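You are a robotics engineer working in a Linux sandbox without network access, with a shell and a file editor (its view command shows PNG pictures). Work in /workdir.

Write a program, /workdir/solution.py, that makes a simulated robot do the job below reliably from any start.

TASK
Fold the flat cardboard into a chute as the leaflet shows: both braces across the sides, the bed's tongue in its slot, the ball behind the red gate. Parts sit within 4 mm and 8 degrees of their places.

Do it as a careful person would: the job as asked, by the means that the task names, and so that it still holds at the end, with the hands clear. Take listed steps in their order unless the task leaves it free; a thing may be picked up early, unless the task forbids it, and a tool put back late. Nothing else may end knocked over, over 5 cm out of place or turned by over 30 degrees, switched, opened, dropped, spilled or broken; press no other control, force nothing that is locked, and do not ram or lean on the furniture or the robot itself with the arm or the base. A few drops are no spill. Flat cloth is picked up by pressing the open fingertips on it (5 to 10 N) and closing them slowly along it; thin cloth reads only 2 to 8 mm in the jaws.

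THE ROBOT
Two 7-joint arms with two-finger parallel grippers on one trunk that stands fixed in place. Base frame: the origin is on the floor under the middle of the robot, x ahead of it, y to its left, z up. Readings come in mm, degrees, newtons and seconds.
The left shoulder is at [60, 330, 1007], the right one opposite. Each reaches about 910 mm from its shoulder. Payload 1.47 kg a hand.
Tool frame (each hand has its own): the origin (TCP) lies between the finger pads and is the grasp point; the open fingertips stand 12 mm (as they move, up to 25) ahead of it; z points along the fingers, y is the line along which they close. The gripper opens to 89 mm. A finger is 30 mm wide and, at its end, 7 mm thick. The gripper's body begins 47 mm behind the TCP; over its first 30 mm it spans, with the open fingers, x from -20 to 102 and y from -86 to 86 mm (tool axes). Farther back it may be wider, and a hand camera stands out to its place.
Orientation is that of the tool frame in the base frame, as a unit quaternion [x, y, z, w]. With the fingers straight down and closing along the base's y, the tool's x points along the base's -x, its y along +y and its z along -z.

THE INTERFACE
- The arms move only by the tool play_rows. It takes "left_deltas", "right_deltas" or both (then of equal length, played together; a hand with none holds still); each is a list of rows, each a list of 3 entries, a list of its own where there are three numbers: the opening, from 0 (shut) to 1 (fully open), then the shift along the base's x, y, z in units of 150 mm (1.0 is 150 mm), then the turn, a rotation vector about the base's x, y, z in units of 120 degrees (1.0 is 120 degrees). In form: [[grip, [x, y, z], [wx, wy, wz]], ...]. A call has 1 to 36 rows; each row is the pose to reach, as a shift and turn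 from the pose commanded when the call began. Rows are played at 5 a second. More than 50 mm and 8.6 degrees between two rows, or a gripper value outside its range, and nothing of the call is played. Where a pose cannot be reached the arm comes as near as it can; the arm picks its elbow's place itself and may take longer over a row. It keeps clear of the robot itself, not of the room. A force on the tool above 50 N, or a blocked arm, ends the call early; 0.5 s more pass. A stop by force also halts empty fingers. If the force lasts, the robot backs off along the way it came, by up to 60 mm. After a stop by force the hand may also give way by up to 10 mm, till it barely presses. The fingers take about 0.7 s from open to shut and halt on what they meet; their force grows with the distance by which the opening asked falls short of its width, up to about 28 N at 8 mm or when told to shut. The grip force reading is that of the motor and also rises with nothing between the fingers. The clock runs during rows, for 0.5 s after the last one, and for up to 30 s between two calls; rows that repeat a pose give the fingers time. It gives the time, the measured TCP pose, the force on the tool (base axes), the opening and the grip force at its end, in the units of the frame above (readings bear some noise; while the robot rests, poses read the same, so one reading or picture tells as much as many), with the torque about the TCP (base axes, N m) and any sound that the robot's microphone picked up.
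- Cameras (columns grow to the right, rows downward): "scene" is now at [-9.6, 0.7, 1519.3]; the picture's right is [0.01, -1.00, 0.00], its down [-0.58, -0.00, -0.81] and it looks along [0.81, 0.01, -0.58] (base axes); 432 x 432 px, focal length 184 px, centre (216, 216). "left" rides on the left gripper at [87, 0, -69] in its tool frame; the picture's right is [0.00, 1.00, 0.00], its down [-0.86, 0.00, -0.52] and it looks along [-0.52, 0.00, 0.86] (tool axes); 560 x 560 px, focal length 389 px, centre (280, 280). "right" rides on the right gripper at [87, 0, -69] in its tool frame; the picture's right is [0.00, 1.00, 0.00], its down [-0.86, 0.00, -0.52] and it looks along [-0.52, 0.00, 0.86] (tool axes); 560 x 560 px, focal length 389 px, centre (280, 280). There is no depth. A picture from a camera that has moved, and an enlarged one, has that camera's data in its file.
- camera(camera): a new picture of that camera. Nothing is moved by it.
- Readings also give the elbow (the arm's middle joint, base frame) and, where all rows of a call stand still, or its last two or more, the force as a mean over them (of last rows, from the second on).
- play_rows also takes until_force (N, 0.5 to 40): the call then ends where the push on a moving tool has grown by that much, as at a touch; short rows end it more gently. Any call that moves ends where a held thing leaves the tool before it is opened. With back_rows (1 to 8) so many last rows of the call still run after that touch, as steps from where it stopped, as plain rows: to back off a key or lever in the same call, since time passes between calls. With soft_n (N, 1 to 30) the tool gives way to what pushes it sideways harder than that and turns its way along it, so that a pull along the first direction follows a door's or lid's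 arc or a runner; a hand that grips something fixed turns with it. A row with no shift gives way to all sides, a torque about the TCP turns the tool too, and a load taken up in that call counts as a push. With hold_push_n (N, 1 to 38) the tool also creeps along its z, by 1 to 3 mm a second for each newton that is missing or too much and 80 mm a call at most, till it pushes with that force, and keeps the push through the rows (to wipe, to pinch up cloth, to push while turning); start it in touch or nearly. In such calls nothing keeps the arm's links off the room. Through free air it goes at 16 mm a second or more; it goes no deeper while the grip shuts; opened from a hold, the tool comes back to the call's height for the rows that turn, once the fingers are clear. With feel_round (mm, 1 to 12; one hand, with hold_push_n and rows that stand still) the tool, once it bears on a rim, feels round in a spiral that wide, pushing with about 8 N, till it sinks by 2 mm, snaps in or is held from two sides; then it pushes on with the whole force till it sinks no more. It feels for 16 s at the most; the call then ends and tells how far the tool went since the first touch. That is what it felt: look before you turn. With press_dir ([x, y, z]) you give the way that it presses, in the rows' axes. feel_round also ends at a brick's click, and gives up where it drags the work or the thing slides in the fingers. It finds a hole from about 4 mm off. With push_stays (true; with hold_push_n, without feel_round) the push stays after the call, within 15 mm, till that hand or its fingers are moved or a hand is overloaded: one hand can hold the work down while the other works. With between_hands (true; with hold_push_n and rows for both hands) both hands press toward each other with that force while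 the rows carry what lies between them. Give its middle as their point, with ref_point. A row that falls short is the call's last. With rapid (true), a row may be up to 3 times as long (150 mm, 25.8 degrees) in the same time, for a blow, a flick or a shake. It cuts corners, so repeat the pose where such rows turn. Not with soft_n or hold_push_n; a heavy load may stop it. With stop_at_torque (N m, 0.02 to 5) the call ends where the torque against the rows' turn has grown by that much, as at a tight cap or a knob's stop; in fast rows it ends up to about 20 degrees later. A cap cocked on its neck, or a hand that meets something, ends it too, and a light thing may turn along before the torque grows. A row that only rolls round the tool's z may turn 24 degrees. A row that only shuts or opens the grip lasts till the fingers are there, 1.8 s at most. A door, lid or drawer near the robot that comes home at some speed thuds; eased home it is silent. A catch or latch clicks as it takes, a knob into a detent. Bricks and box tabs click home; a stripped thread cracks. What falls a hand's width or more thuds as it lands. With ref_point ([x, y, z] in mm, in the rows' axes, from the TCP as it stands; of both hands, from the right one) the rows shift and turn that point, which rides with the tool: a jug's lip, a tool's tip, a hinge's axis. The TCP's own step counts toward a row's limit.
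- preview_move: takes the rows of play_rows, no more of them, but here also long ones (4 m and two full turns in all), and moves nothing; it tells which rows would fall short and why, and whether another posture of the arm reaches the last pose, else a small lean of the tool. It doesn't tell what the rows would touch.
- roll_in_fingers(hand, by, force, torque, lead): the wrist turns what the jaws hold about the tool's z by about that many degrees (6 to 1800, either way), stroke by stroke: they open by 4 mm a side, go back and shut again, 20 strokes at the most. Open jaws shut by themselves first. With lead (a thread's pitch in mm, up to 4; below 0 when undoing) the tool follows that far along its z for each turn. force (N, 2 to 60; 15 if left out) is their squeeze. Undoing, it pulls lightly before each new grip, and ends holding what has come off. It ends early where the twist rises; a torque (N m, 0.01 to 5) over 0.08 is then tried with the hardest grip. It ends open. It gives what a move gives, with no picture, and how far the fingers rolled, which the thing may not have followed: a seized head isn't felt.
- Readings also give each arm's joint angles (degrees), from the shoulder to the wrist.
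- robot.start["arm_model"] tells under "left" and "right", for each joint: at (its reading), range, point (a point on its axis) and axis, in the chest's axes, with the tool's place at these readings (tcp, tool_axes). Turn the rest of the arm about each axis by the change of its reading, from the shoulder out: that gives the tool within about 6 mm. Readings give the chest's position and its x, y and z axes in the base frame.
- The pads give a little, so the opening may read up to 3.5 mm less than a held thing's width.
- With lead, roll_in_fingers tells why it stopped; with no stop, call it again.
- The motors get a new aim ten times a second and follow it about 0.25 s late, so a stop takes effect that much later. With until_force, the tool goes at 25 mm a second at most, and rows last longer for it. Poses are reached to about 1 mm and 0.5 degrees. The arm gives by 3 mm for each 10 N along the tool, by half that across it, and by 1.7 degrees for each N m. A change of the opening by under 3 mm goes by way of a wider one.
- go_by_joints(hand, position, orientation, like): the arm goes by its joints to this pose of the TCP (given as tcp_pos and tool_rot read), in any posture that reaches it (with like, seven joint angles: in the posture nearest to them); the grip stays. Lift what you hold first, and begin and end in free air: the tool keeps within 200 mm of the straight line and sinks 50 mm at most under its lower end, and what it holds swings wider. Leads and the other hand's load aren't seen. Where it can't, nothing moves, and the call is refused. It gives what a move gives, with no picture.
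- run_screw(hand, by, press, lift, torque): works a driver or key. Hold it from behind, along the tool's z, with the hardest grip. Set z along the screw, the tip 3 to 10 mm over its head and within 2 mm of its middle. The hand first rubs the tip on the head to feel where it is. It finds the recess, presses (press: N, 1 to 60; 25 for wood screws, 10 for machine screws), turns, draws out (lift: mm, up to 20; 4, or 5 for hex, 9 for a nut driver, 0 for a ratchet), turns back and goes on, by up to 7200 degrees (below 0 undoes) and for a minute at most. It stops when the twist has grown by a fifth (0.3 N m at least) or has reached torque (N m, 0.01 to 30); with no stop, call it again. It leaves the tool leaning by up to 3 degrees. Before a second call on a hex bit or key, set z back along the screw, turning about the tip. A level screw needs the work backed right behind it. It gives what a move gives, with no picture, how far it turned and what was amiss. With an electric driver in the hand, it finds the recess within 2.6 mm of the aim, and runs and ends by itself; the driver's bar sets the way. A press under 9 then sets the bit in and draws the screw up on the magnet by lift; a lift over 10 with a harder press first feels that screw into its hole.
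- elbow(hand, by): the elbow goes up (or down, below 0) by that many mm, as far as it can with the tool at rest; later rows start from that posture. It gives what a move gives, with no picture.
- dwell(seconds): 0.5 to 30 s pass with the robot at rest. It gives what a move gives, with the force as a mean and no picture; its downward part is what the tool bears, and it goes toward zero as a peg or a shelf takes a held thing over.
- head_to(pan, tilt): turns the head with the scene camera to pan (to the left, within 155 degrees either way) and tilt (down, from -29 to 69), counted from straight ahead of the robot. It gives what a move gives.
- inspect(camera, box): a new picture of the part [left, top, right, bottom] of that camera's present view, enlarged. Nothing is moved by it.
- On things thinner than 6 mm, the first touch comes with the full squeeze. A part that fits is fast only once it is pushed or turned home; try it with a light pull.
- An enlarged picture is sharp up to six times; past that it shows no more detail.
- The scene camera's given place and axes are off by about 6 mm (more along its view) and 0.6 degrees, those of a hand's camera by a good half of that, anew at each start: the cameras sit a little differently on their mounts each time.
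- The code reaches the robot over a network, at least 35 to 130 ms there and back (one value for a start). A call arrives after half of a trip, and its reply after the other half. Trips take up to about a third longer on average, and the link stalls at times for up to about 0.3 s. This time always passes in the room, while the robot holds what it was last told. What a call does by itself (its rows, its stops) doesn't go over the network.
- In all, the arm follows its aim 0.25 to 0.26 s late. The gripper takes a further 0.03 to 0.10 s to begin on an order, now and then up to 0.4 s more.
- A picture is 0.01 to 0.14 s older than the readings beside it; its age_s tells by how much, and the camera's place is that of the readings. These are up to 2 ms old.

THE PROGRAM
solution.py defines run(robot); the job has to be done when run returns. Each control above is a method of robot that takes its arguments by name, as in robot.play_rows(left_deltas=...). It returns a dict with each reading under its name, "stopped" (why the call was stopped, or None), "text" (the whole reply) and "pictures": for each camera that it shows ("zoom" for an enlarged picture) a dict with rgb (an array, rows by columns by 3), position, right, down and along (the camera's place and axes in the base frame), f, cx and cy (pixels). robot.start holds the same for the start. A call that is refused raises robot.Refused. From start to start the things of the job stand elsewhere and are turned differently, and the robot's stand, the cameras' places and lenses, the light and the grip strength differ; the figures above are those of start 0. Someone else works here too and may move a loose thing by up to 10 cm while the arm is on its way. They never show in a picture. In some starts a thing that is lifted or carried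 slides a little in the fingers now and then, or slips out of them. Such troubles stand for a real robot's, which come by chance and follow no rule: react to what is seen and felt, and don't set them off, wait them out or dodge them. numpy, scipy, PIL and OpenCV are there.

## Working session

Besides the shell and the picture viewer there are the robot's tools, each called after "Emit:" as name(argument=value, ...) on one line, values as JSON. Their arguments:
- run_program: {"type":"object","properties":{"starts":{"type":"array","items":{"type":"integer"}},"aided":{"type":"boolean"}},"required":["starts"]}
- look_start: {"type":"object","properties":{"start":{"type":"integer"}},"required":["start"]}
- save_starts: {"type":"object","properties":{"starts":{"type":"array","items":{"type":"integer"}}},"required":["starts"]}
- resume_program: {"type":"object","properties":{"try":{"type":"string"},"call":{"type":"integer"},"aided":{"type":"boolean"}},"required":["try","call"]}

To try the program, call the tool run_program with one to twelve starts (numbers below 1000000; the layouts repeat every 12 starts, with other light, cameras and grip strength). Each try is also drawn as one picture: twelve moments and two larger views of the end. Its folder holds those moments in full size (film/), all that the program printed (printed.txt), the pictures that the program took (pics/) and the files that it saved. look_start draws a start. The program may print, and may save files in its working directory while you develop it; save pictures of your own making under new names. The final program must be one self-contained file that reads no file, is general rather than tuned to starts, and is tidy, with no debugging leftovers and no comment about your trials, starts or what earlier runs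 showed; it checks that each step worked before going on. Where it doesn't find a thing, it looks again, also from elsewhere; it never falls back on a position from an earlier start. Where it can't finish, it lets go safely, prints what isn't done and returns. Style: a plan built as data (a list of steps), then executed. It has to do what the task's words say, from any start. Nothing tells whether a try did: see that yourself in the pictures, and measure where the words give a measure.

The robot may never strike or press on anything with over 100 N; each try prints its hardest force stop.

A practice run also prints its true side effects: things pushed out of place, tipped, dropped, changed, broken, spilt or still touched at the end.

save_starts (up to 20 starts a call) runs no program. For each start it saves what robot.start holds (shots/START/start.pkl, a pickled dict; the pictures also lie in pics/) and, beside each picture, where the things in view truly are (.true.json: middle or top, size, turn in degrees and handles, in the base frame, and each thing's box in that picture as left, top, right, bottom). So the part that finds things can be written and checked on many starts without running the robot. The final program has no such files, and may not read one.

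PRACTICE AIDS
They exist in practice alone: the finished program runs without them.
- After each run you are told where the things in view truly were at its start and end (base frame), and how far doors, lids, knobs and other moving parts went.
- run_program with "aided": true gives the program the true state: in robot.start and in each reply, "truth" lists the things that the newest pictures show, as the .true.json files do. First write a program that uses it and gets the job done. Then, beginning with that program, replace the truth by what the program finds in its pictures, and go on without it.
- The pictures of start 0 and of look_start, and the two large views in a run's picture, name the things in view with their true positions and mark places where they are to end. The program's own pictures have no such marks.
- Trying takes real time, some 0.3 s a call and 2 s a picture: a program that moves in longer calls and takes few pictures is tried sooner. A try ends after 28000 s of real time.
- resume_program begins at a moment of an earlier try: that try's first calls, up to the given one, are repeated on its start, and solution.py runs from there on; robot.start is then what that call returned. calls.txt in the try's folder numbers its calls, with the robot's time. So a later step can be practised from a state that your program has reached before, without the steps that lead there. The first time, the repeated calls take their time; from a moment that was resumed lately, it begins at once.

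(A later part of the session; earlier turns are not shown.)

```bash
cd /workdir && cat src/c_arm.py src/d_eye.py
```

```text
# -------------------------------------------------------------------------------------- arms

OPEN = 88.7
HALF_FINGER = 15.0
LEAST_ELBOW_BEND = 25
PINCH_MARGIN = 12
CLEAR_HEIGHT = TABLE + 220
# The gripper's body, motor and camera: least and most x, half width, and where each begins behind the TCP.
GRIPPER_BLOCKS = ((-22, 38, 52, 44), (-57, -22, 30, 78), (38, 106, 22, 60))
CAMERA_PLACE, CAMERA_AHEAD, CAMERA_DOWN = vec(87, 0, -69), vec(-0.516, 0, 0.857), vec(-0.857, 0, -0.516)


class Setback(Exception):
    """A move or a look did not go as planned."""


def finger_reach(opening):
    """How far the fingertips stand ahead of the TCP."""
    return float(np.interp(opening, [0, 20, 45, 66, 78, OPEN], [24.4, 24.8, 23.0, 19.8, 16.8, 12.5]))


def hand_axes(facing, lean=0):
    """Fingers down with the camera's side toward the heading facing, then leaning that way."""
    return rz(facing) @ ry(-lean) @ np.diag([1.0, -1.0, -1.0])


def clearance(points, tips, axes, width, opening):
    """How far the gripper keeps from the points while it closes from opening to width; below 0 it hits them."""
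    x, y, back = Frame(tips, axes).local(points).T * [[1], [1], [-1]]
    y, behind = abs(y), back - finger_reach(opening)
    thickness = np.interp(back, (0, 12, 42, 60), (6.5, 13, 13, 53 - 0.13 * opening))
    gaps = [np.max([abs(x) - HALF_FINGER, width / 2 - y, y - opening / 2 - thickness, 4.5 - back], 0)]
    gaps += [np.max([least - x, x - most, y - half, start - behind], 0) for least, most, half, start in GRIPPER_BLOCKS]
    return np.min(gaps)


class Link:
    """The robot, with its latest readings."""

    def __init__(self, robot):
        self.robot = robot
        self.readings = dict(robot.start)

    def call(self, control, **arguments):
        try:
            reply = getattr(self.robot, control)(**arguments)
        except self.robot.Refused as refusal:
            raise Setback(f"{control} was refused: {refusal}") from None
        self.readings.update(reply)
        return reply

    def wait(self, seconds):
        self.call("dwell", seconds=seconds)


class Arm:
    """One arm, and the pose and opening that it was last told to take."""

    def __init__(self, link, name):
        self.link, self.name = link, name
        self.model = link.readings["arm_model"][name]
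        self.chest = vec(*link.readings["chest position"])
        self.shoulder = self.chest + self.model["point"][0]
        self.opening = min(self.width, OPEN)
        self.heard_click = self.pressing = False
        self.adopt_readings()

    @property
    def width(self):
        return self.link.readings[self.name + "_width"]

    @property
    def measured(self):
        return vec(*self.link.readings[self.name + "_tcp_pos"])

    @property
    def pose(self):
        return Frame(self.position, self.axes)

    @property
    def squeezes(self):
        return self.width > self.opening + 1.5

    def adopt_readings(self):
        self.position = self.measured
        self.axes = Rotation.from_quat(self.link.readings[self.name + "_tool_rot"]).as_matrix()

    def settle(self):
        self.link.wait(1)
        self.adopt_readings()

    def bearing(self, point):
        return heading(point - self.shoulder)

    def forward(self, joints):
        origin, axes = self.chest, np.eye(3)
        for angle, at, point, axis in zip(joints, self.model["at"], self.model["point"], self.model["axis"]):
            step = turn(axis, angle - at)
            origin, axes = origin + axes @ (point - step @ point), axes @ step
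        return origin + axes @ self.model["tcp"], axes @ np.transpose(self.model["tool_axes"])

    def posture(self, position, axes):
        """Joint angles for the pose with the elbow up and the wrist untwisted, or None if out of reach."""
        def misses(joints):
            at, turned = self.forward(joints)
            return np.concatenate([at - position, 300 * (turned - axes).ravel(), (0.04, 0.015) * joints[[2, 4]]])

        low, high = np.transpose(self.model["range"]) + [[3], [-3]]
        low[3] = LEAST_ELBOW_BEND
        base = self.bearing(position) * np.sign(self.model["axis"][0][2])
        tries = []
        for wrist in (60, -30):
            seed = min((vec(base, 10, 0, 110, 0, wrist, roll) for roll in (-120, -40, 40, 120)),
                       key=lambda joints: np.linalg.norm(misses(joints)[3:]))
            tries.append(least_squares(misses, seed, bounds=(low, high), max_nfev=40))
        best = min(tries, key=lambda found: found.cost)
        return best.x if np.linalg.norm(best.fun[:-2]) < 1.5 else None

    def reaches(self, position, axes):
        return self.posture(position, axes) is not None

    def travel(self, position, axes, like=None):
        """Goes through free air to the pose: by the joints, or else in a straight line."""
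        like = self.posture(position, axes) if like is None else like
        if like is None:
            raise Setback(f"the {self.name} hand can't reach {position.round()}")
        try:
            reply = self.link.call("go_by_joints", hand=self.name, position=position.tolist(), like=list(map(float, like)),
                                   orientation=Rotation.from_matrix(axes).as_quat().tolist())
        except Setback:
            self.move(position, axes)
            return
        self.position, self.axes = position, axes
        if reply["stopped"]:
            self.adopt_readings()
            raise Setback(reply["stopped"])

    def play(self, poses, **options):
        """Plays (position, axes, opening) poses as rows. True if a touch that was asked for ended them."""
        for first in range(0, len(poses), 36):
            batch = poses[first:first + 36]
            rows = [[float(np.clip(opening / OPEN, 0, 1)), ((position - self.position) / 150).tolist(),
                     (rotation_vector(axes @ self.axes.T) / 120).tolist()] for position, axes, opening in batch]
            reply = self.link.call("play_rows", **{self.name + "_deltas": rows}, **options)
            self.position, self.axes, self.opening = batch[-1]
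            self.heard_click |= "heard: click" in reply["text"]
            yielding = self.pressing or "hold_push_n" in options
            self.pressing = "hold_push_n" in options
            short = "out of reach" in reply["text"] or not yielding and math.dist(self.measured, self.position) > 15
            if reply["stopped"] or short or yielding:
                self.adopt_readings()
            if "as much as was asked" in (reply["stopped"] or ""):
                return True
            if reply["stopped"] or short:
                raise Setback(reply["stopped"] or f"the {self.name} hand fell short")
        return False

    def move(self, position=None, axes=None, opening=None, step=40, rest=0, **options):
        """Goes straight to the pose in rows of at most step mm, then stands still for rest rows."""
        shift = np.zeros(3) if position is None else position - self.position
        swing = np.zeros(3) if axes is None else rotation_vector(axes @ self.axes.T)
        change = 0 if opening is None else opening - self.opening
        count = max(1, math.ceil(np.linalg.norm(shift) / step), math.ceil(np.linalg.norm(swing) / min(8, step / 5 + 1)))
        poses = [(self.position + shift * share, turn_by(swing * share) @ self.axes, self.opening + change * share)
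                 for share in np.arange(1, count + 1) / count]
        carrying = self.squeezes and change <= 0
        try:
            return self.play(poses + poses[-1:] * rest, **options)
        except Setback as setback:
            # A hand that only pushes or steadies a thing may lose touch with it, which does no harm.
            if "held thing left" not in str(setback) or carrying and f"({self.name} hand)" in str(setback):
                raise
            return self.move(*poses[-1], step, rest, **options)

    def shift(self, offset, **options):
        return self.move(self.position + offset, **options)

    def touch(self, position, force, step=4):
        """Goes slowly toward the position. True if it met something on the way."""
        return self.move(position, step=step, until_force=force)

    def grip(self, opening):
        self.move(opening=opening, rest=3)

    def pinch(self, tips, axes, width, opening):
        """Sets the fingertips down at tips to both sides of something flat, and closes them along the surface."""
        down = axes[:, 2]
        self.move(tips - down * (finger_reach(opening) + 8), axes, opening, step=25, rest=1)
        self.touch(tips - down * (finger_reach(opening) - 5), 3)
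        self.shift(down * (finger_reach(opening) - finger_reach(width + 1) + 0.3), opening=width + 4, rest=1)
        self.grip(width - 4)
        if self.width < width - 3.5:
            self.grip(opening)
            raise Setback(f"the {self.name} hand's pinch missed")

    def above(self, position, axes, height):
        """The place at that height over the position, or farther inward where the arm's reach calls for it."""
        goal = vec(*position[:2], height)
        return goal if self.reaches(goal, axes) else goal + (self.shoulder - goal) * (0.1, 0.1, 0)

    def approach(self, position, axes):
        """Goes to a low pose from above, since a move by the joints swings wide."""
        self.travel(self.above(position, axes, max(CLEAR_HEIGHT, position[2])), axes)
        self.move(position, step=25)

    def rise(self, height=CLEAR_HEIGHT):
        if self.position[2] < height:
            self.move(self.above(self.position, self.axes, height), step=12)


# ------------------------------------------------------------------------ keeping things in sight

# Spots on the table to look down on when a thing is searched for, the nearest first.
SURVEY = [vec(x, y, TABLE) for x, y in ((640, 200), (640, -100), (640, 450), (800, 100), (620, -300))]
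BALL_HEIGHT = TABLE + BALL_RADIUS + 5    # between lying on the table and on the board


class Scene:
    """What is known of the things on the table, kept up to date with the left hand's camera."""

    def __init__(self, link, arm):
        self.link, self.arm = link, arm
        self.mount = np.zeros(7)
        self.card = self.board = self.ball = None
        self.standing = list(PLATES)
        self.fitted = []
        self.latched = False
        self.first_views = []

    def snap(self):
        self.link.wait(0.5)
        return View(self.link.call("camera", camera="left")["pictures"]["left"], self.mount)

    def view(self, point, distance, facing, lean):
        """A picture of the point, leaning the hand further where the arm's reach calls for it."""
        for more in (0, 12, 24, 36):
            axes = hand_axes(facing, lean + more)
            position = point - axes @ (CAMERA_PLACE + distance * (CAMERA_AHEAD - 0.2 * CAMERA_DOWN))
            like = self.arm.posture(position, axes)
            if like is not None:
                self.arm.travel(position, axes, like)
                return self.snap()
        raise Setback(f"there is no view of {point.round()}")

    def view_from_robot(self, point, distance, swing=0, lean=31):
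        return self.view(point, distance, self.arm.bearing(point) + swing, lean)

    def chute_solids(self, values):
        card = Card(*values)
        return card.solids() + [(plate.shape, card.seat(plate)) for plate in self.fitted]

    def board_solids(self, without=None):
        """The holders and the plates that stand in them."""
        if self.board is None:
            return []
        return self.board.holders() + [(p.shape, self.board.stand(p)) for p in self.standing if p is not without]

    def search_table(self, thing, model, guesses, spread, colour, near=None):
        """Finds a large thing anywhere on the table; guesses hold its values after x and y."""
        spots = SURVEY if near is None else sorted(SURVEY, key=lambda spot: np.linalg.norm(spot - near))
        for spot in spots:
            view = self.view_from_robot(spot, 480)
            for point, _ in view.blobs(view.classes == colour, TABLE, 8000)[:2]:
                starts = []
                for guess in guesses:
                    start = vec(*point[:2], *guess)
                    for middle, _ in view.blobs(view.silhouette(model(start)), TABLE, 0)[:1]:
                        start[:2] += (point - middle)[:2]
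                    starts.append(start)
                found = fit(model, starts, spread, [view], LOOKS[colour])
                if found.good:
                    return found.values, view
        raise Setback(f"the {thing} is not to be found")

    def find_flat_card(self):
        """Finds the card, and from several views of it, how the camera sits on its mount."""
        def flat(values):
            return Card(*values[:3], 0, 0, 0, 0).solids()

        def flat_through_mount(values):
            for view in views:
                view.remount(values[3:])
            return flat(values)

        place, first = self.search_table("cardboard", flat, [(yaw,) for yaw in range(-150, -29, 30)], (20, 20, 12), BROWN)
        middle = Card(*place, 0, 0, 0, 0).frame.at(-30, 0, 0)
        views = [first] + [self.view(middle, 320, facing, lean) for facing, lean in ((-60, 10), (0, 25), (90, 0))]
        found = refine(flat_through_mount, (*place, *self.mount), (20, 20, 5, 4, 4, 4, 0.5, 0.5, 0.5, 0.2),
                       views, LOOKS[BROWN], reaches=(12, 8, 4, 3, 3))
        if not found.good:
            raise Setback("the views of the cardboard don't agree")
        flat_through_mount(found.values)
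        self.card, self.mount, self.first_views = Card(*found.values[:3], 0, 0, 0, 0), found.values[3:], views

    def is_table(self, points):
        """Whether the first views showed the table, or the card on it, at all these points."""
        return np.any([np.isin(view.colour_at(points), (GREEN, BROWN)) for view in self.first_views], axis=0).all()

    def find_board(self):
        """Updates the board's place, and gives a view of it that shows the plates' faces."""
        def model(values):
            return Board(*values).solids()

        for lost in (self.board is None, True):
            if lost:
                near = self.card.frame.at(300, 0, 0)
                place, _ = self.search_table("parts board", model, [(-30,), (0,), (30,)], (20, 20, 12), BLUE, near)
                self.board = Board(*place)
            view = self.view(self.board.frame.origin, 320, self.board.yaw - 65, 52)
            found = fit(model, [self.board], (15, 15, 6), [view], LOOKS[BLUE])
            if found.good:
                self.board = Board(*found.values)
                return view
        raise Setback("the parts board can't be made out")

    def board_rise(self, held, likely):
        """How far the board is off the table, seen from where the hand is."""
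        def model(values):
            return [(shape, Frame(frame.origin + UP * values[3], frame.axes)) for shape, frame in Board(*values[:3]).solids()]

        found = fit(model, [(*self.board, 0), (*self.board, likely)], (3, 3, 1, 4), [self.snap()], LOOKS[BLUE], held)
        return found.values[3] if found.good else 0

    def fit_card(self, views, guesses, spread, known=()):
        found = fit(self.chute_solids, guesses, spread, views, LOOKS[BROWN], self.board_solids() + list(known))
        return Card(*found.values) if found.good else None

    def observe_card(self, expected=None, strip=False, known=()):
        """Measures the card, which is as it was last seen or else as expected; searches if it is neither."""
        guesses = [self.card] + ([expected] if expected else [])
        sides, strip_folds = 3 if self.fitted else 10, 0.5 if self.latched else 9
        spread = (10, 10, 4, sides, sides, strip_folds, strip_folds)
        for searched in (False, True):
            frame, facing = guesses[-1].frame, guesses[-1].yaw + 90
            raised = 180 if max(guess.strip_end[1] for guess in guesses) > 200 else 0
            views = [self.view(frame.at(-40, 0, 20), 340 + raised, facing + 70, 0),
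                     self.view(frame.at(-250, 0, 60), 460 + raised / 3, facing, 20) if strip else
                     self.view(frame.at(-50, 0, 20), 340 + raised, facing, 15)]
            card = self.fit_card(views, guesses, spread, known)
            if card:
                self.card = card
                return card
            if not searched:
                shapes = [(guess.yaw + swing, *guess[3:]) for guess in guesses for swing in (-25, 0, 25)]
                wide = 2 * vec(*spread)
                guesses = [Card(*self.search_table("cardboard", self.chute_solids, shapes, wide, BROWN, frame.origin)[0])]
        raise Setback("the cardboard's folds can't be made out")

    def confirm_card(self, known=(), tolerance=12):
        """Checks from where the hand is that the card lies where it did, and corrects its place."""
        found = self.fit_card([self.snap()], [self.card], (tolerance / 3, tolerance / 3, 1, 1, 1, 1, 1), known)
        if not found or math.dist(found[:2], self.card[:2]) > tolerance:
            raise Setback("the cardboard has moved")
        self.card = self.card._replace(x=found.x, y=found.y, yaw=found.yaw)
        return self.card

    def surroundings(self, plate):
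        return self.chute_solids(self.card) + self.board_solids(without=plate)

    def obstacles(self, part):
        """Points on all that stands around a plate or the ball."""
        points = [frame.placed(shape.skin) for shape, frame in self.surroundings(part) + self.board.solids()]
        if self.ball is not None and part is not BALL:
            points += [Frame(self.ball, spanned(rz(a)[:, 0], UP)).placed(BALL.points) for a in range(0, 180, 20)]
        return np.vstack(points)

    def confirm_plate(self, plate, frame, views):
        """Checks from where the hand is that the plate stands where it did, and corrects its frame."""
        found = fit_plate(plate, [frame], (2, 2, 0.5, 1, 1, 1), views + [self.snap()], self.surroundings(plate), False)
        if not found:
            raise Setback(f"the {plate.name} has moved")
        return found

    def standing_plate(self, plate, slits_too):
        """The frame of a plate that is in its holder or its slits, or else None, and the views of it."""
        views = [self.find_board()]
        known, seat = self.surroundings(plate), self.card.seat(plate)
        frame = fit_plate(plate, [self.board.stand(plate)], (8, 3, 2, 2, 3, 2), views, known)
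        if not frame:
            ball = fit_ball(views[0], BALL_HEIGHT)
            self.ball = self.ball if ball is None else ball
        if not frame and slits_too:
            middle = seat.at(0, (plate.drop + plate.height) / 2, 0)
            views = [self.view(middle, 310, self.card.yaw + swing, -5) for swing in (15, 165)]
            guesses = [Frame(seat.at(along, rise, 0), seat.axes)
                       for along in range(-56, 57, 28) for rise in (0, plate.drop - plate.notch)]
            frame = fit_plate(plate, guesses, (8, 1, 10, 2, 12, 1), views, known, least_count=40)
        return frame, views

    def search_plate(self, plate, last_seen):
        """The frame of a plate wherever it has come to lie."""
        known, area = self.surroundings(plate), cv2.contourArea(np.float32(plate.shape.corners))
        spots = [self.board.frame.origin, self.card.seat(plate).origin] + SURVEY
        for spot in [vec(*last_seen[:2], TABLE)] + sorted(spots, key=lambda other: math.dist(other, last_seen))[:5]:
            view = self.view_from_robot(spot, 440)
            unexplained = (view.evidence(LOOKS[BROWN], known) > 0) & (view.classes == plate.colour)
            patches = [point for point, size in view.blobs(unexplained, BOARD_TOP, area / 8) if size < 1.6 * area]
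            for point in sorted(patches, key=lambda patch: math.dist(patch, last_seen))[:3]:
                frame = self.is_on_table(point, view) and self.fallen_plate(plate, point, view, known)
                if frame:
                    return frame
        raise Setback(f"the {plate.name} is not to be found")

    @staticmethod
    def is_on_table(point, view):
        ring = [point + rz(a) @ vec(radius, 0, 0) for a in range(0, 360, 15) for radius in (45, 65)]
        return np.mean(np.isin(view.colour_at(ring), (GREEN, BLUE))) > 0.35 and np.linalg.norm(point[:2]) < 1000

    def fallen_plate(self, plate, point, view, known):
        """The frame of a plate that lies, leans or stands where the view shows the point, or None."""
        views = [self.view_from_robot(point, 350, swing, lean) for swing, lean in ((-50, 55), (-40, 5), (15, 35))]
        flat = [rz(a) for a in range(0, 360, 45)]
        standing = [spanned(rz(a)[:, 0], UP) @ rz(roll) for a in range(0, 180, 45) for roll in range(0, 360, 90)]
        guesses = []
        for axes in flat + standing:
            height = np.ptp(plate.shape.corners @ axes[2, :2])
            guesses.append(plate.about(view.point_at_height(view.project(point), TABLE + 5 + height / 2), axes))
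        frame = fit_plate(plate, guesses, (10, 10, 7, 14, 14, 20), views, known, least_count=60)
        if not frame or any(seen.spill([(plate.shape, frame)], LOOKS[BROWN], known) > 0.3 for seen in views):
            return None
        for level in (TABLE + 1.5, BOARD_TOP + 1.5):
            if np.all(abs(frame.placed(plate.shape.corners)[:, 2] - level - 1.5) < 5):
                return plate.about(vec(*plate.middle(frame)[:2], level), rz(heading(frame.axes[:, 1]) - 90))
        return frame

    def find_ball(self):
        ball = fit_ball(self.find_board(), BALL_HEIGHT)
        for spot in sorted(SURVEY, key=lambda s: np.linalg.norm(s - self.board.frame.origin)):
            if ball is None:
                ball = fit_ball(self.view_from_robot(spot, 480), BALL_HEIGHT)
        if ball is None:
            raise Setback("the ball is not to be found")
        return ball
```

```bash
cd /workdir && sed -n 1,400p src/e_job.py
```

```text
# ----------------------------------------------------------------------------------- the job

# The hands' stations: place, axes, and for the right one a posture that keeps its elbow in from the wall.
LEFT_PARKED = vec(480, 380, 1100), hand_axes(0, 15)
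RIGHT_TUCKED = vec(450, -200, 1080), hand_axes(150), (15, -12, 0, 112, 0, 80, -132)
RIGHT_PARKED = vec(335, -290, 1080), hand_axes(150), (-10, -38, 16, 132, 9, 86, -146)
RIGHT_READY = vec(500, -20, 980), hand_axes(90, 45), (23, 10, 0, 115, 57, 51, -104)

CREASE_X, CREASE_Y = 610, 240   # the card is creased at most so far ahead and to the left
WORK_X, WORK_GAP = 550, 138     # it is built up so far ahead, and with this gap to the board on its right
PRESS_DOWN = [0, 0, -1]


Grasp = namedtuple("Grasp", "tips axes width opening")


def grip_pose(plate, frame, lean, rise=0):
    """The left hand's pose that holds a plate in this frame by its faces, raised by so much along them."""
    along, up, normal = frame.axes.T
    axes = np.column_stack([along, -normal, up]) @ hand_axes(0, lean)
    corner = frame.at(plate.grip[0], plate.grip[1] + 2 * HALF_FINGER * sin(lean) + rise, 0)
    return Frame(corner - axes @ vec(HALF_FINGER, 0, finger_reach(0)), axes)


def grip_clearance(points, pose, opening):
    return clearance(points, pose.at(0, 0, finger_reach(0)), pose.axes, 0, opening)


def edge_grasp(plate, frame, offset, tilt=0):
    """The pinch of a lying plate by its top and bottom edges, at this x on it; tilt is a share of its own."""
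    along, up, _ = frame.axes.T
    level = -unit(np.cross(UP, along))
    axes = spanned(along, unit((1 - tilt) * level + tilt * up * np.sign(up @ level)))
    between = frame.placed(plate.shape.points[abs(plate.shape.points[:, 0] - offset) < HALF_FINGER - 2])
    base = Frame(frame.at(offset, 0, 0), axes)
    _, across, down = base.local(between).T
    width = np.ptp(across) + 3 * math.sqrt(abs(1 - frame.axes[2, 2] ** 2))
    return Grasp(base.at(0, (across.max() + across.min()) / 2, down.max() + 1.5), axes, width, width + PINCH_MARGIN)


def loose_grasps(plate, frame, obstacles):
    """Ways to pick up a fallen plate, by its edges or its faces, that keep clear of the obstacles; the best first."""
    middle, normal = plate.middle(frame), frame.axes[:, 2]
    rated = []
    if abs(normal[2]) > cos(35):
        for offset, tilt in itertools.product(range(-36, 37, 6), (0, 0.6)):
            rated.append((edge_grasp(plate, frame, offset, tilt), abs(offset) / 20 + tilt))
    if abs(normal[2]) < cos(22):
        for swing, offset, depth in itertools.product((0, 25, -25, 50, -50), range(-40, 41, 10), (20, 12)):
            down = turn(normal, swing) @ unit(normal * normal[2] - UP)
            hand = Frame(middle, spanned(np.cross(normal, down), normal))
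            rim = hand.local(frame.placed(plate.shape.points))
            reached = rim[abs(rim[:, 0] - offset) < 7, 2]
            if len(reached) and reached.min() < rim[:, 2].min() + 25:
                grasp = Grasp(hand.at(offset, 0, reached.min() + depth), hand.axes, 3, 14)
                rated.append((grasp, abs(offset) / 30 + abs(swing) / 50 - depth / 20))
    table = [(*(middle[:2] + step), TABLE) for step in itertools.product(range(-130, 131, 7), repeat=2)]
    obstacles = np.vstack([obstacles[np.linalg.norm(obstacles - middle, axis=1) < 200], table])
    rated += [(grasp._replace(axes=grasp.axes * (-1, -1, 1)), cost) for grasp, cost in rated]
    rated = [(min(clearance(obstacles, *grasp), 3), cost, grasp) for grasp, cost in rated if grasp.axes[0, 0] > -0.3]
    return [grasp for room, cost, grasp in sorted(rated, key=lambda item: item[1] - item[0]) if room > 0]


def nudges(plate, frame, obstacles, goal, other_way):
    """Ways to slide a fallen plate into the open, as the shut fingers' place and their stroke; the best first."""
    rim, middle = frame.placed(plate.shape.points), plate.middle(frame)
    lowest, on_table = rim[:, 2].min(), rim[:, 2].max() < TABLE + 6
    in_the_way = cKDTree(obstacles[obstacles[:, 2] > lowest + 3, :2])
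    rated = []
    for direction in range(0, 360, 30):
        way, axes = rz(direction)[:, 0], hand_axes(direction % 180 - 90)
        crowding = sum(np.mean(in_the_way.query((rim + way * far)[:, :2])[0] < 14) for far in (20, 40, 60))
        cost = crowding + math.dist(middle + way * 60, goal) / 500
        # It is pushed from behind, or drawn along under the fingertips, which only works on the smooth table.
        behind = min(rim[abs((rim - middle) @ axes[:, 0]) < HALF_FINGER], key=lambda point: point @ way)
        foot = rim[rim[:, 2] < lowest + 2].mean(0)
        for tips, drawn in ((behind - way * 13 - UP * 3, False), (foot + (middle - foot) * 0.4, True)):
            fingers = Grasp(tips, axes, 0, 0)
            if min(clearance(obstacles, *fingers._replace(tips=tips + way * far)) for far in (0, 25, 50)) > 1:
                rated.append((cost + ((drawn == on_table) == other_way), (fingers, way * 65, drawn)))
    return [nudge for _, nudge in sorted(rated, key=lambda item: item[0])]


class Job:
    def __init__(self, robot):
        self.link = Link(robot)
        self.left, self.right = Arm(self.link, "left"), Arm(self.link, "right")
        self.scene = Scene(self.link, self.left)
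        self.right_station = None
        self.right_grips = None     # "floor" or "sides" while the right hand steadies the card
        self.held = None            # the plate or ball in the left hand
        self.lean = 0               # of the left hand against the plate that it holds
        self.expected = None        # the card as the last action should have left it
        self.last_held_at = None    # where to look for a part that has left its holder
        self.caught = False         # whether something was felt where a plate is missing in its slits
        self.found_at, self.vain_tries = np.zeros(3), 0
        self.crease_place = self.work_place = None

    # ---- the right hand steadies the card

    def park_right(self):
        self.release_card()
        if self.right_station is None:
            self.right.travel(*RIGHT_TUCKED)
        if self.right_station is not RIGHT_PARKED:
            self.right.travel(*RIGHT_PARKED)
            self.right_station = RIGHT_PARKED

    def bring_right(self):
        if self.right_station is not RIGHT_READY:
            self.right_station = RIGHT_READY
            self.right.travel(*RIGHT_READY)

    def hold_floor(self, u, v=0):
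        """Presses the card's floor onto the table with the shut fingers."""
        card, right = self.scene.card, self.right
        axes = hand_axes(card.yaw + 180, 45)
        spot = card.frame.at(u, v, 0) - axes @ vec(2 - HALF_FINGER, 0, finger_reach(0))
        self.bring_right()
        right.move(spot + UP * 90, axes, opening=0)
        self.right_grips = "floor"
        right.move(spot + UP * 12, rest=1)
        if not right.touch(spot - UP * 6, 5):
            raise Setback("the right hand found nothing to hold down")
        right.move(rest=4, hold_push_n=28, press_dir=PRESS_DOWN, push_stays=True)

    def at_low_end(self, u, z, opening=OPEN):
        """The right hand's pose with a finger to each side of the chute."""
        card = self.scene.card
        axes = hand_axes(card.yaw + 180, 45)
        return card.frame.at(u, 0, z) - axes @ vec(HALF_FINGER, 0, finger_reach(opening)), axes, opening

    def squeeze_sides(self, width):
        """Holds both sides upright from the chute's low end."""
        right = self.right
        self.bring_right()
        right.move(*self.at_low_end(150, 110))
        self.right_grips = "sides"
        right.move(*self.at_low_end(135, 28), rest=1)
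        right.move(*self.at_low_end(101, 23), step=6)
        right.play([self.at_low_end(101, 23, w) for w in [*np.linspace(85, width, 8), width, width]])

    def release_card(self):
        right, grips = self.right, self.right_grips
        self.right_grips = None
        if grips == "floor":
            right.shift(UP * 34, step=7)
            right.settle()
            right.shift(self.scene.card.frame.axes @ vec(150, 0, 70))
        elif grips == "sides":
            right.move(*self.at_low_end(101, 23), rest=2)
            right.move(*self.at_low_end(140, 30), step=8)
            right.move(*self.at_low_end(195, 115))

    # ---- finding the work

    def survey(self):
        scene = self.scene
        self.left.travel(*LEFT_PARKED)
        self.park_right()
        scene.find_flat_card()
        scene.find_board()
        y = max(scene.card.y, scene.board.left_edge + WORK_GAP + HALF_LENGTH)
        for x in range(WORK_X, CREASE_X, 5):
            if scene.is_table(vec(*[(x - HALF_FLOOR - 8, y + along, TABLE) for along in range(-130, 131, 26)])):
                break
        self.work_place = Card(x, y, -90, 0, 0, 0, 0)
        self.crease_place = self.work_place._replace(x=float(np.clip(scene.card.x, x, CREASE_X)), y=min(y, CREASE_Y))

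    def has_surveyed(self):
        return self.work_place is not None

    def observe(self, strip=False):
        expected, self.expected = self.expected, None
        return self.scene.observe_card(expected, strip, self.held_solids())

    def slide_card(self):
        """Slides the flat card under the fingertips to where both hands reach it well."""
        left, card, goal = self.left, self.scene.card, self.crease_place

        def pose(place, z):
            return place.frame.at(-85, 0, z + finger_reach(55)), hand_axes(place.yaw + 90)

        left.travel(*pose(card, 150))
        card = self.scene.confirm_card()
        left.move(*pose(card, 12), opening=55, rest=1)
        left.touch(pose(card, -5)[0], 3)
        left.move(rest=2, hold_push_n=8, press_dir=PRESS_DOWN)
        self.expected = Card(*goal[:3], *card[3:])
        position, axes = pose(goal, 0)
        left.move(vec(*position[:2], left.position[2]), axes, step=8, hold_push_n=8, press_dir=PRESS_DOWN)
        left.shift(UP * 30, step=6)
        left.shift(UP * 100)

    def card_is_placed(self):
        card = self.observe()
        return math.dist(card[:2], self.crease_place[:2]) < 20 and abs(card.yaw - self.crease_place.yaw) < 9

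    # ---- folding the sides

    def crease_wall(self):
        """Pinches the long strip by its edges and bends it up, so that the back wall stays off the table."""
        left, card = self.left, self.scene.card
        left.travel(card.frame.at(-350, 0, 190), hand_axes(card.yaw + 180))
        self.hold_floor(75)
        card = self.scene.confirm_card()
        axes = hand_axes(card.yaw + 180, card.wall)
        hinge = card.frame.at(-HALF_LENGTH, 0, 1.5)
        left.pinch(card.frame.at(-HALF_LENGTH - 220 * cos(card.wall), 0, 220 * sin(card.wall)), axes, STRIP_WIDTH, 71)
        bends = [turn(card.frame.axes[:, 1], a) for a in np.linspace(0, 75 - card.wall, 20)[1:]]
        self.expected = card._replace(wall=23)
        left.play([(hinge + bend @ (left.position - hinge), bend @ axes, left.opening) for bend in bends])
        self.link.wait(8)
        left.grip(75)
        left.shift(UP * 60)
        left.move(card.frame.at(-200, 0, 300), axes)
        self.release_card()

    def wall_is_creased(self):
        return self.observe(strip=True).wall > 15

    def rock(self, frame, side, angle):
        """Tips the held card over one side's fold, which creases it against the table."""
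        left = self.left
        hinge, start = frame.at(0, side * HALF_FLOOR, 1.5), (left.position, left.axes, left.opening)
        poses = []
        for a in np.linspace(0, angle, angle // 6 + 2)[1:]:
            tip = turn(frame.axes[:, 0], -side * a)
            poses.append((hinge + tip @ (left.position - hinge) + UP * min(3, a / 10), tip @ left.axes, left.opening))
        left.play(poses + poses[-1:] * 10 + poses[-2::-1] + [start])

    def crease_sides(self):
        """Takes the card by its back wall, rocks it over each side's fold and draws it to the work place."""
        left, card = self.left, self.scene.card

        def grasp(height):
            axes = hand_axes(card.yaw + 180, card.wall)
            spot = card.frame.at(-HALF_LENGTH - 58 * cos(card.wall), 0, 1.5 + 58 * sin(card.wall))
            return spot - axes[:, 2] * height, axes

        self.park_right()
        left.travel(*grasp(130))
        card = self.scene.confirm_card()
        left.move(*grasp(9), opening=75, step=20, rest=1)
        left.grip(30)
        if not 44 < left.width < 56:
            raise Setback("the fingers missed the back wall")
        self.expected = card._replace(near=max(card.near, 19))
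        if card.near < 13:
            self.rock(card.frame, NEAR, 50)
        goal = self.work_place.frame
        swing = goal.axes @ card.frame.axes.T
        self.expected = Card(*self.work_place[:3], self.expected.near, max(card.far, 17), card.wall, card.bed)
        left.move(goal.origin + swing @ (left.position - card.frame.origin) + UP, swing @ left.axes, step=12)
        left.shift(-UP)
        if card.far < 13:
            self.rock(goal, FAR, 43)
        left.grip(75)
        left.shift(left.axes[:, 2] * -100)

    def sides_are_creased(self):
        card = self.observe()
        return min(card.near, card.far) >= 13 and math.dist(card[:2], self.work_place[:2]) < 25

    def fold_side(self, side):
        """Pushes a side up by its edge and well past upright, since it springs back."""
        left = self.left
        self.hold_floor(80, -side * 12)
        card = self.scene.confirm_card()
        u, first = -30, card.side(side)
        radius = side_height(u - 6)
        axes = hand_axes(card.yaw + 90 - side * 10)

        def place(out, z):
            return card.frame.at(u, side * (HALF_FLOOR + HALF_FINGER + out), z + finger_reach(0))

        def height(angle):
            return 3 + 0.85 * radius * (sin(angle) - sin(min(first, 18)))

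        left.move(place(radius * cos(first) + 8, 170), axes, opening=0)
        left.move(place(radius * cos(first) + 8, min(height(first), 58)))
        self.expected = card._replace(**{"near" if side == NEAR else "far": 68})
        if first < 58:
            left.move(place(radius * cos(first) + 1, height(first)))
            left.play([(place(radius * cos(a) - 1 - 5 * (a - first) / (60 - first), height(a)), axes, 0)
                       for a in np.linspace(first, 60, 19)[1:]])
        left.move(place(0, 58), step=8)
        left.touch(place(-45, 58), 2.5, step=8)
        self.link.wait(20)
        left.move(place(35, 70), step=15)
        left.move(place(50, 180), step=20)
        self.release_card()

    def side_is_folded(self, side):
        return self.observe().side(side) > 61

    # ---- taking up a brace or the gate

    def held_solids(self):
        if self.held not in PLATES:
            return []
        seat = self.scene.card.seat(self.held)
        return [(self.held.shape, seat.carried(grip_pose(self.held, seat, self.lean), self.left.pose))]

    def hand_is_empty(self):
        return self.left.width < (2 * BALL_RADIUS - 6 if self.held is BALL else 1.5)

    def check_hold(self):
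        if self.hand_is_empty():
            raise Setback("the left hand is empty")

    def least_lean(self, plate, frame):
        """The left hand's least lean that lets it reach the plate and lift it."""
        return next((lean for lean in range(plate.lean, 50, 2)
                     if all(self.left.reaches(*grip_pose(plate, frame, lean, rise)) for rise in (85, 0))), 50)

    def approach_faces(self, plate, frame):
        self.lean = self.least_lean(plate, frame)
        self.left.approach(*grip_pose(plate, frame, self.lean, plate.height - plate.grip[1] + 25))
        self.left.move(opening=26)

    def grip_faces(self, plate, frame):
        self.left.move(*grip_pose(plate, frame, self.lean), step=15, rest=1)
        self.left.grip(0)
        self.held = plate
        self.check_hold()

    def take_from_holder(self, plate, frame, views):
        left, scene = self.left, self.scene
        self.approach_faces(plate, frame)
        frame = scene.confirm_plate(plate, frame, views)
        # A plate that is held askew, or leaning away from the board's middle, jams in its holder.
        along, _, normal = frame.axes.T
        inward = np.sign(normal @ (scene.board.frame.origin - frame.origin))
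        normal = unit(normal * (1, 1, 0) - UP * sin(0.5) * inward)
        along = unit(along - normal * (along @ normal))
        self.grip_faces(plate, plate.about(plate.middle(frame), spanned(along, np.cross(normal, along))))
        left.shift(UP * 16, step=4)
        left.shift(UP * 14)
        if scene.board_rise(self.held_solids(), 30) > 10:
            left.shift(UP * -30, step=4)
            left.grip(26)
            raise Setback("the part sticks in its holder")

    def take_upright(self, plate, frame):
        self.approach_faces(plate, frame)
        self.hold_chute_against(plate.middle(frame))
        self.grip_faces(plate, frame)
        self.left.shift(frame.axes[:, 1] * 40, step=6)

    def hold_chute_against(self, point):
        """Holds the still unbraced chute down if a part at this point may be caught in it."""
        u, v, _ = self.scene.card.frame.local(point)
        if not self.scene.fitted and -HALF_LENGTH - 30 < u < 0 and abs(v) < 95:
            self.release_card()
            self.hold_floor(80)

    @property
    def clear_spot(self):
        """The free strip of table between the chute and the board."""
        card, board = self.scene.card, self.scene.board
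        return vec(self.work_place.x + 10, (card.y - HALF_LENGTH + board.left_edge) / 2, TABLE)

    def carry_height(self, point):
        """The height at which a part passes over all that stands near the point."""
        return TABLE + (140 if point[1] > self.scene.card.y - HALF_LENGTH - 20 else 92)

    def arm_for(self, grasp):
        """An arm that reaches the grasp, or None."""
        arms = (self.left, self.right) if grasp.tips[1] > self.clear_spot[1] - 60 else (self.right, self.left)
        return next((arm for arm in arms
                     if all(arm.reaches(grasp.tips - grasp.axes[:, 2] * back, grasp.axes) for back in (120, 20))), None)

    def bring_over(self, arm, grasp):
        if arm is self.right:
            self.left.travel(*LEFT_PARKED)
            self.bring_right()
        arm.approach(grasp.tips - grasp.axes[:, 2] * 120, grasp.axes)

    def set_down(self, arm, axes, overhang):
        """Lays what the hand holds on the clear spot; overhang is how far that may reach below the fingertips."""
        self.last_held_at = self.clear_spot
        arm.rise(self.carry_height(arm.position) + finger_reach(0) + overhang)
        if arm is self.left:
            self.park_right()
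        arm.move(vec(*self.clear_spot[:2], arm.position[2]), axes, step=15)
        arm.move(self.clear_spot + UP * (45 + overhang), step=15)
        arm.touch(self.clear_spot + UP * 10, 2.5)
        self.held = None
        arm.grip(min(arm.width + 18, OPEN))
        arm.shift(axes[:, 2] * -90, step=15)
        arm.rise()
        self.park_right()

    def lay_out(self, arm, grasp, frame):
        """Picks a fallen plate up and lays it flat on the clear spot, turning its top edge to the left."""
        self.bring_over(arm, grasp)
        if arm is self.left:
```

```bash
cd /workdir && sed -n 401,780p src/e_job.py
```

```text
            self.hold_chute_against(grasp.tips)
        if grasp.width > 3:
            arm.pinch(*grasp)
            arm.shift(UP * 15, step=5)
            facing = heading(grasp.axes[:, 0])
            swing = np.clip(wrapped(90 - heading(frame.axes[:, 1])), max(-90, -120 - facing), min(90, 120 - facing))
            self.set_down(arm, rz(swing) @ grasp.axes, 0)
        else:
            arm.move(opening=grasp.opening)
            arm.touch(grasp.tips - grasp.axes[:, 2] * finger_reach(0), 4, step=8)
            arm.grip(0)
            arm.shift(grasp.axes[:, 2] * -15 + UP * 15, step=5)
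            if arm.squeezes:
                self.set_down(arm, turn((1, 0, 0), -45 if arm is self.left else 45) @ hand_axes(0), 60)
            else:
                arm.rise()
                self.park_right()

    def fish_out(self, plate):
        """Grips blindly in the plane of the slits, where a plate hardly shows against the card, and lays it out."""
        card, obstacles = self.scene.card, self.scene.obstacles(plate)
        seat = card.seat(plate)
        grasps = (Grasp(seat.at(0, rise, 0), hand_axes(card.yaw + 90), 3, 16) for rise in itertools.count(15, 3))
        self.caught = False
        self.lay_out(self.left, next(grasp for grasp in grasps if clearance(obstacles, *grasp) > 2), seat)

    def slide_out(self, arm, fingers, stroke, drawn):
        """Slides a plate that can't be gripped into the open."""
        self.bring_over(arm, fingers)
        place = fingers.tips + UP * finger_reach(0)
        arm.move(place + UP * 30, opening=0, step=20, rest=1)
        if drawn:
            arm.touch(place - UP * 12, 2.5)
            arm.shift(stroke, step=4, hold_push_n=4, press_dir=PRESS_DOWN)
        else:
            arm.shift(UP * (1 if arm.touch(place - UP * 2, 2.5) else 0))
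            arm.touch(arm.position + stroke, 3)
        arm.shift(UP * 30, step=6)
        arm.rise()
        self.park_right()

    def hand_over(self, plate, frame, grasp):
        """The right hand pinches the flat plate by its edges and holds it out for the left."""
        left, right = self.left, self.right
        self.bring_over(right, grasp)
        right.pinch(*grasp)
        pinched = right.pose
        self.last_held_at = self.clear_spot
        right.shift(UP * 80, step=8)
        axes = turn((1, 0, 0), 45) @ hand_axes(0)
        right.move(self.clear_spot + vec(plate.pinch, -20, 105), axes, step=15)
        frame = frame.carried(pinched, right.pose)
        self.approach_faces(plate, frame)
        self.grip_faces(plate, frame)
        right.grip(grasp.opening)
        right.shift(axes[:, 2] * -90, step=15)
        right.rise()
        self.park_right()
        left.move(*grip_pose(plate, Frame(self.clear_spot + UP * 80, spanned(vec(1, 0, 0), UP)), self.lean), step=15)

    def fetch(self, plate):
        """Gets the plate into the left hand, held by its faces."""
        scene = self.scene
        self.park_right()
        for _ in range(6):
            last_seen = scene.board.frame.origin if self.last_held_at is None else self.last_held_at
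            near_slits = math.dist(last_seen[:2], scene.card.seat(plate).origin[:2]) < 100
            frame, views = scene.standing_plate(plate, near_slits and self.vain_tries % 2 == 0)
            if not frame and self.caught:
                self.fish_out(plate)
                continue
            frame = frame or scene.search_plate(plate, last_seen)
            unmoved = self.last_held_at is not None and math.dist(self.found_at, frame.origin) < 8
            self.vain_tries = self.vain_tries + 1 if unmoved else 0
            self.found_at = self.last_held_at = frame.origin
            self.caught = False
            obstacles = scene.obstacles(plate)
            if frame.axes[2, 1] > cos(40):
                frame = frame if frame.axes[0, 0] > 0 else Frame(frame.origin, frame.axes * (-1, 1, -1))
                if math.dist(frame.origin, scene.board.stand(plate).origin) < 25 and frame.axes[2, 1] > cos(12):
                    return self.take_from_holder(plate, frame, views)
                if grip_clearance(obstacles, grip_pose(plate, frame, self.least_lean(plate, frame)), 26) > 0:
                    return self.take_upright(plate, frame)
            if abs(frame.axes[2, 2]) > cos(1) and self.vain_tries < 2:
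                grasp = edge_grasp(plate, frame, plate.pinch)
                if (abs(heading(grasp.axes[:, 0])) < 125 and clearance(obstacles, *grasp) > 2 and
                        all(self.right.reaches(grasp.tips + UP * rise, grasp.axes) for rise in (20, 120))):
                    return self.hand_over(plate, frame, grasp)
            self.get_into_the_open(plate, frame, obstacles)
        raise Setback(f"the {plate.name} can't be taken up")

    def get_into_the_open(self, plate, frame, obstacles):
        """Carries or slides a fallen plate toward the clear spot, in another way after each vain try."""
        for grasp in loose_grasps(plate, frame, obstacles)[self.vain_tries:15] if self.vain_tries % 4 < 2 else []:
            if self.arm_for(grasp):
                return self.lay_out(self.arm_for(grasp), grasp, frame)
        ways = nudges(plate, frame, obstacles, self.clear_spot, other_way=self.vain_tries % 2 == 1)
        for fingers, stroke, drawn in ways[self.vain_tries // 2:] + ways:
            if self.arm_for(fingers):
                return self.slide_out(self.arm_for(fingers), fingers, stroke, drawn)
        raise Setback(f"the {plate.name} lies out of reach")

    # ---- fitting a brace or the gate

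    def over_slits(self, plate, rise, along=0, across=0):
        seat = self.scene.card.seat(plate)
        return grip_pose(plate, Frame(seat.at(along, 0, across), seat.axes), self.lean, rise)

    def fit_in(self, plate):
        """Fetches a plate and slides it down into the sides' slits."""
        left, scene = self.left, self.scene
        if self.held is not plate:
            self.fetch(plate)
            foot = self.held_solids()[0][1].origin
            left.shift(UP * max(self.carry_height(foot) - foot[2], 0), step=20)
            self.release_card()
        # It goes round the chute and waits beside it, so as not to fall into it.
        left.move(*self.over_slits(plate, plate.drop + 20, along=135), step=25)
        self.check_hold()
        if not scene.fitted:
            scene.confirm_card(self.held_solids())
            self.squeeze_sides(58)
            scene.card = scene.card._replace(near=90, far=90)
        left.move(*self.over_slits(plate, plate.drop + 45), step=20)
        scene.confirm_card(self.held_solids())
        if not self.feel_into_slits(plate):
            self.hold_chute_against(left.position)
            self.put_down()
            raise Setback(f"the {plate.name} doesn't go into its slits as it is held")
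        self.held, self.last_held_at = None, left.position
        left.grip(16)
        left.shift(left.axes[:, 2] * -50, step=15)
        left.shift(UP * 130)
        self.park_right()

    def feel_into_slits(self, plate):
        """Lowers the plate as far as the hand has room, trying beside the spot where it stops short. True if it is in."""
        left, obstacles = self.left, self.scene.obstacles(plate)
        lowest = next((rise for rise in range(40) if grip_clearance(obstacles, self.over_slits(plate, rise), 16) > 2), 40)
        alongs, acrosses = [0, 2.5, -2.5, 5, -5], [0, 1, -1, 2, -2, 3.5, -3.5, 5, -5]
        rise = plate.drop + 12
        while alongs and acrosses:
            self.check_hold()
            left.move(*self.over_slits(plate, rise, alongs[0], acrosses[0]), rest=2)
            goal = self.over_slits(plate, lowest, alongs[0], acrosses[0]).origin
            left.touch(goal - (left.measured - left.position) * (1, 1, 0), 8, step=5)
            stop = left.position[2] - goal[2] + lowest
            if stop < max(lowest + 4.5, plate.notch - 8):
                return True
            rise = stop + 10
            left.shift(UP * 10, step=5)
            # High up, it stands on the sides' rim beside the slits; low down, with a tab on a slit's end.
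            (acrosses if stop > plate.notch + 8 else alongs).pop(0)
        return False

    def is_home(self, plate):
        """Presses the plate home, and feels whether its top edge is where it should be."""
        left, scene = self.left, self.scene
        if self.held is plate:
            self.observe()
            return False
        scene.fitted.append(plate)
        try:
            card = self.observe()
        finally:
            scene.fitted.remove(plate)
        top = card.seat(plate).at(0, plate.height + finger_reach(0), 0)
        above = card.frame.at(plate.slit, 0, 240)
        # The fingers stand crosswise, so that they miss a plate that hangs on one side only.
        left.travel(above, hand_axes(card.yaw + 180))
        left.move(opening=0)
        left.move(top + UP * (plate.drop + 15), rest=1)
        felt = left.touch(top - UP * 8, 7)
        home = -3 < left.measured[2] - top[2] < 1.3 and min(card.near, card.far) > 83
        self.caught = felt and not home
        left.move(above)
        if home:
            scene.fitted.append(plate)
            scene.standing.remove(plate)
            self.last_held_at = None
        return home

    # ---- the bed

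    def lay_bed(self):
        """Pushes the strip up by its end and over, so that it folds into the back wall and the bed."""
        left = self.left
        if self.scene.card.wall + self.scene.card.bed > 160:
            return self.reseat_tongue()
        self.hold_floor(75)
        card = self.observe(strip=True)

        def pose(u, z):
            """Far out, the fingers slant away from the robot, which lends the arm reach."""
            slant = turn(card.frame.axes[:, 0], np.interp(u, (-400, -200), (24, 0)))
            return card.frame.at(u - HALF_FINGER, 0, z + finger_reach(0)), slant @ hand_axes(card.yaw + 180)

        def sweep(centre, angles, radii, drop=0):
            left.play([(*pose(centre[0] - r * cos(a), centre[1] + r * sin(a) - drop), 6) for a, r in zip(angles, radii)])

        end = card.strip_end
        first, length = heading(end), np.linalg.norm(end)
        self.expected = card._replace(wall=71, bed=60)
        left.travel(*pose(-HALF_LENGTH - end[0] - 15, end[1] + 70))
        left.move(*pose(-HALF_LENGTH - end[0] - 15, end[1] - 25), opening=6)
        if first < 112:
            # Till the strip is past upright, its end stays on the fingers' smooth flanks, below their knuckles.
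            angles = np.linspace(first, 112, 36)
            sweep((-HALF_LENGTH, 0), angles, length - np.interp(angles, (24, 60, 95, 112), (1, 3, 5, 25)), drop=25)
        wall_top = (-100, 81)
        sweep(wall_top, np.linspace(112, 140, 16), np.linspace(200, 150, 16))
        self.release_card()
        sweep(wall_top, np.linspace(140, 190, 20), [150] * 20)
        left.touch(left.position - UP * 40, 3)
        self.scene.card = card._replace(wall=112, bed=85)
        self.scene.confirm_card(tolerance=25)
        self.latch_tongue(-1, [25] + [4] * 7, 11)

    def latch_tongue(self, way, strokes, beyond):
        """Draws the bed along under the fingers till its tongue clicks into the slot, and a little beyond."""
        left, along = self.left, self.scene.card.frame.axes[:, 0]

        def draw(distance, force):
            left.shift(along * way * distance, step=2.5, hold_push_n=force, press_dir=PRESS_DOWN)

        self.squeeze_sides(56)
        left.heard_click = False
        for stroke in strokes:
            if not left.heard_click:
                draw(stroke, 4)
        draw(beyond, 5)
        self.scene.card = self.scene.card._replace(wall=90, bed=109)
        left.shift(UP * 30, step=5)
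        left.shift(UP * 150)
        self.park_right()

    def tongue_looks_home(self):
        card = self.scene.card
        return -3.3 < card.wall - 90 < 5 and card.wall + card.bed > BED_SLOPE - 7

    def bed_is_latched(self):
        if self.expected:
            self.observe()    # from high up, in case the strip has sprung back
        self.observe()
        self.scene.latched |= self.tongue_looks_home()
        return self.tongue_looks_home()

    def reseat_tongue(self):
        """Presses the bed down and latches it again, should its tongue have come out."""
        left, card = self.left, self.scene.card
        if not self.tongue_looks_home():
            left.travel(card.frame.at(40, 0, 220), hand_axes(card.yaw + 180))
            left.move(card.frame.at(40, 0, 90), opening=6)
            left.touch(card.frame.at(40, 0, 40), 3)
            self.latch_tongue(1 if card.wall < 90 else -1, [3] * 8, 5)

    # ---- the ball

    def fetch_ball(self):
        left = self.left
        self.park_right()
        ball, obstacles = self.scene.find_ball(), self.scene.obstacles(BALL)
        ways = [hand_axes(left.bearing(ball) + swing, lean) for swing in (0, 30, -30, 60, -60, 90) for lean in (25, 35, 45, 0)]
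        ways.sort(key=lambda way: -min(clearance(obstacles, ball + way[:, 2] * 14, way, 40, 72), 3))
        axes = next((way for way in ways if all(left.reaches(ball - way[:, 2] * back, way) for back in (110, 0))), ways[0])
        left.approach(ball - axes[:, 2] * 110, axes)
        left.move(opening=72)
        ball = fit_ball(self.scene.snap(), ball[2])
        if ball is None:
            raise Setback("the ball has moved")
        left.move(ball - axes[:, 2] * 60)
        left.move(ball - axes[:, 2] * 9, step=15, rest=1)
        left.grip(30)
        self.held = BALL
        self.check_hold()
        left.shift(axes[:, 2] * -20 + UP * 100, step=20)

    def place_ball(self):
        """Sets the ball down lightly on the bed behind the gate; a push would unlatch the tongue."""
        left, card = self.left, self.scene.card
        if self.held is not BALL:
            self.fetch_ball()
        self.check_hold()
        left.move(card.frame.at(-96, 0, 220), hand_axes(card.yaw + 90), step=25)
        frame = self.scene.confirm_card().frame
        self.check_hold()
        left.move(frame.at(-96, 0, 133), step=20, rest=1)
        left.touch(frame.at(-96, 0, 113), 2, step=1.5)
        self.held = None
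        left.grip(50)
        left.shift(UP * 60, step=10)
        left.shift(UP * 100)

    def ball_is_behind_gate(self):
        card = self.observe()
        ball = None if self.held is BALL else fit_ball(self.scene.snap(), TABLE + 93)
        if ball is None:
            return False
        u, v, _ = card.frame.local(ball)
        return -110 < u < GATE.slit and abs(v) < 15

    # ---- after a setback

    def back_off(self):
        """Lets go of the card and takes both hands up; the left one keeps a part that it holds."""
        left, right = self.left, self.right
        left.adopt_readings()
        if self.held is not None and (self.hand_is_empty() or not left.squeezes):
            self.held, self.last_held_at = None, left.position
        for arm in (left,) if self.right_grips else (left, right):
            arm.adopt_readings()
            if arm.squeezes and (arm is right or self.held is None):
                arm.touch(vec(*arm.position[:2], TABLE + 15), 2.5, step=8)
                arm.grip(min(arm.width + 20, OPEN))
            arm.rise()
        self.park_right()

    def put_down(self):
        """Lays what the left hand holds on the table beside the chute."""
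        if self.held is BALL:
            self.set_down(self.left, self.left.axes, 0)
        elif self.held:
            self.set_down(self.left, turn((1, 0, 0), -45) @ hand_axes(0, self.lean), 40)


Step = namedtuple("Step", "name action check arguments", defaults=[()])

PLAN = [
    Step("find the cardboard and the parts", Job.survey, Job.has_surveyed),
    Step("slide the cardboard within reach", Job.slide_card, Job.card_is_placed),
    Step("crease the back wall's fold", Job.crease_wall, Job.wall_is_creased),
    Step("crease the sides' folds", Job.crease_sides, Job.sides_are_creased),
    Step("fold up the near side", Job.fold_side, Job.side_is_folded, (NEAR,)),
    Step("fold up the far side", Job.fold_side, Job.side_is_folded, (FAR,)),
    Step("fit the tall brace", Job.fit_in, Job.is_home, (TALL_BRACE,)),
    Step("fit the low brace", Job.fit_in, Job.is_home, (LOW_BRACE,)),
    Step("fold the bed over and latch its tongue", Job.lay_bed, Job.bed_is_latched),
    Step("fit the red gate", Job.fit_in, Job.is_home, (GATE,)),
    Step("set the ball behind the gate", Job.place_ball, Job.ball_is_behind_gate),
    Step("see that the tongue is still in its slot", Job.reseat_tongue, Job.bed_is_latched),
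]
ATTEMPTS = 6


def carry_out(job, step):
    """Does a step till its check passes. False if it never does."""
    upset = False
    for _ in range(ATTEMPTS):
        try:
            if upset:
                job.back_off()
                if step.check(job, *step.arguments):
                    return True
            step.action(job, *step.arguments)
            if step.check(job, *step.arguments):
                return True
            upset = False
            print(f"{step.name}: the check failed")
        except Setback as setback:
            upset = True
            print(f"{step.name}: {setback}")
    return False


def run(robot):
    job = Job(robot)
    for number, step in enumerate(PLAN):
        if not carry_out(job, step):
            for let_go in (job.back_off, job.put_down):
                try:
                    let_go()
                except Setback as setback:
                    print(f"letting go: {setback}")
            print("Not done: " + "; ".join(left_over.name for left_over in PLAN[number:]))
            return
    print("The chute is built and the ball is behind its gate.")
```

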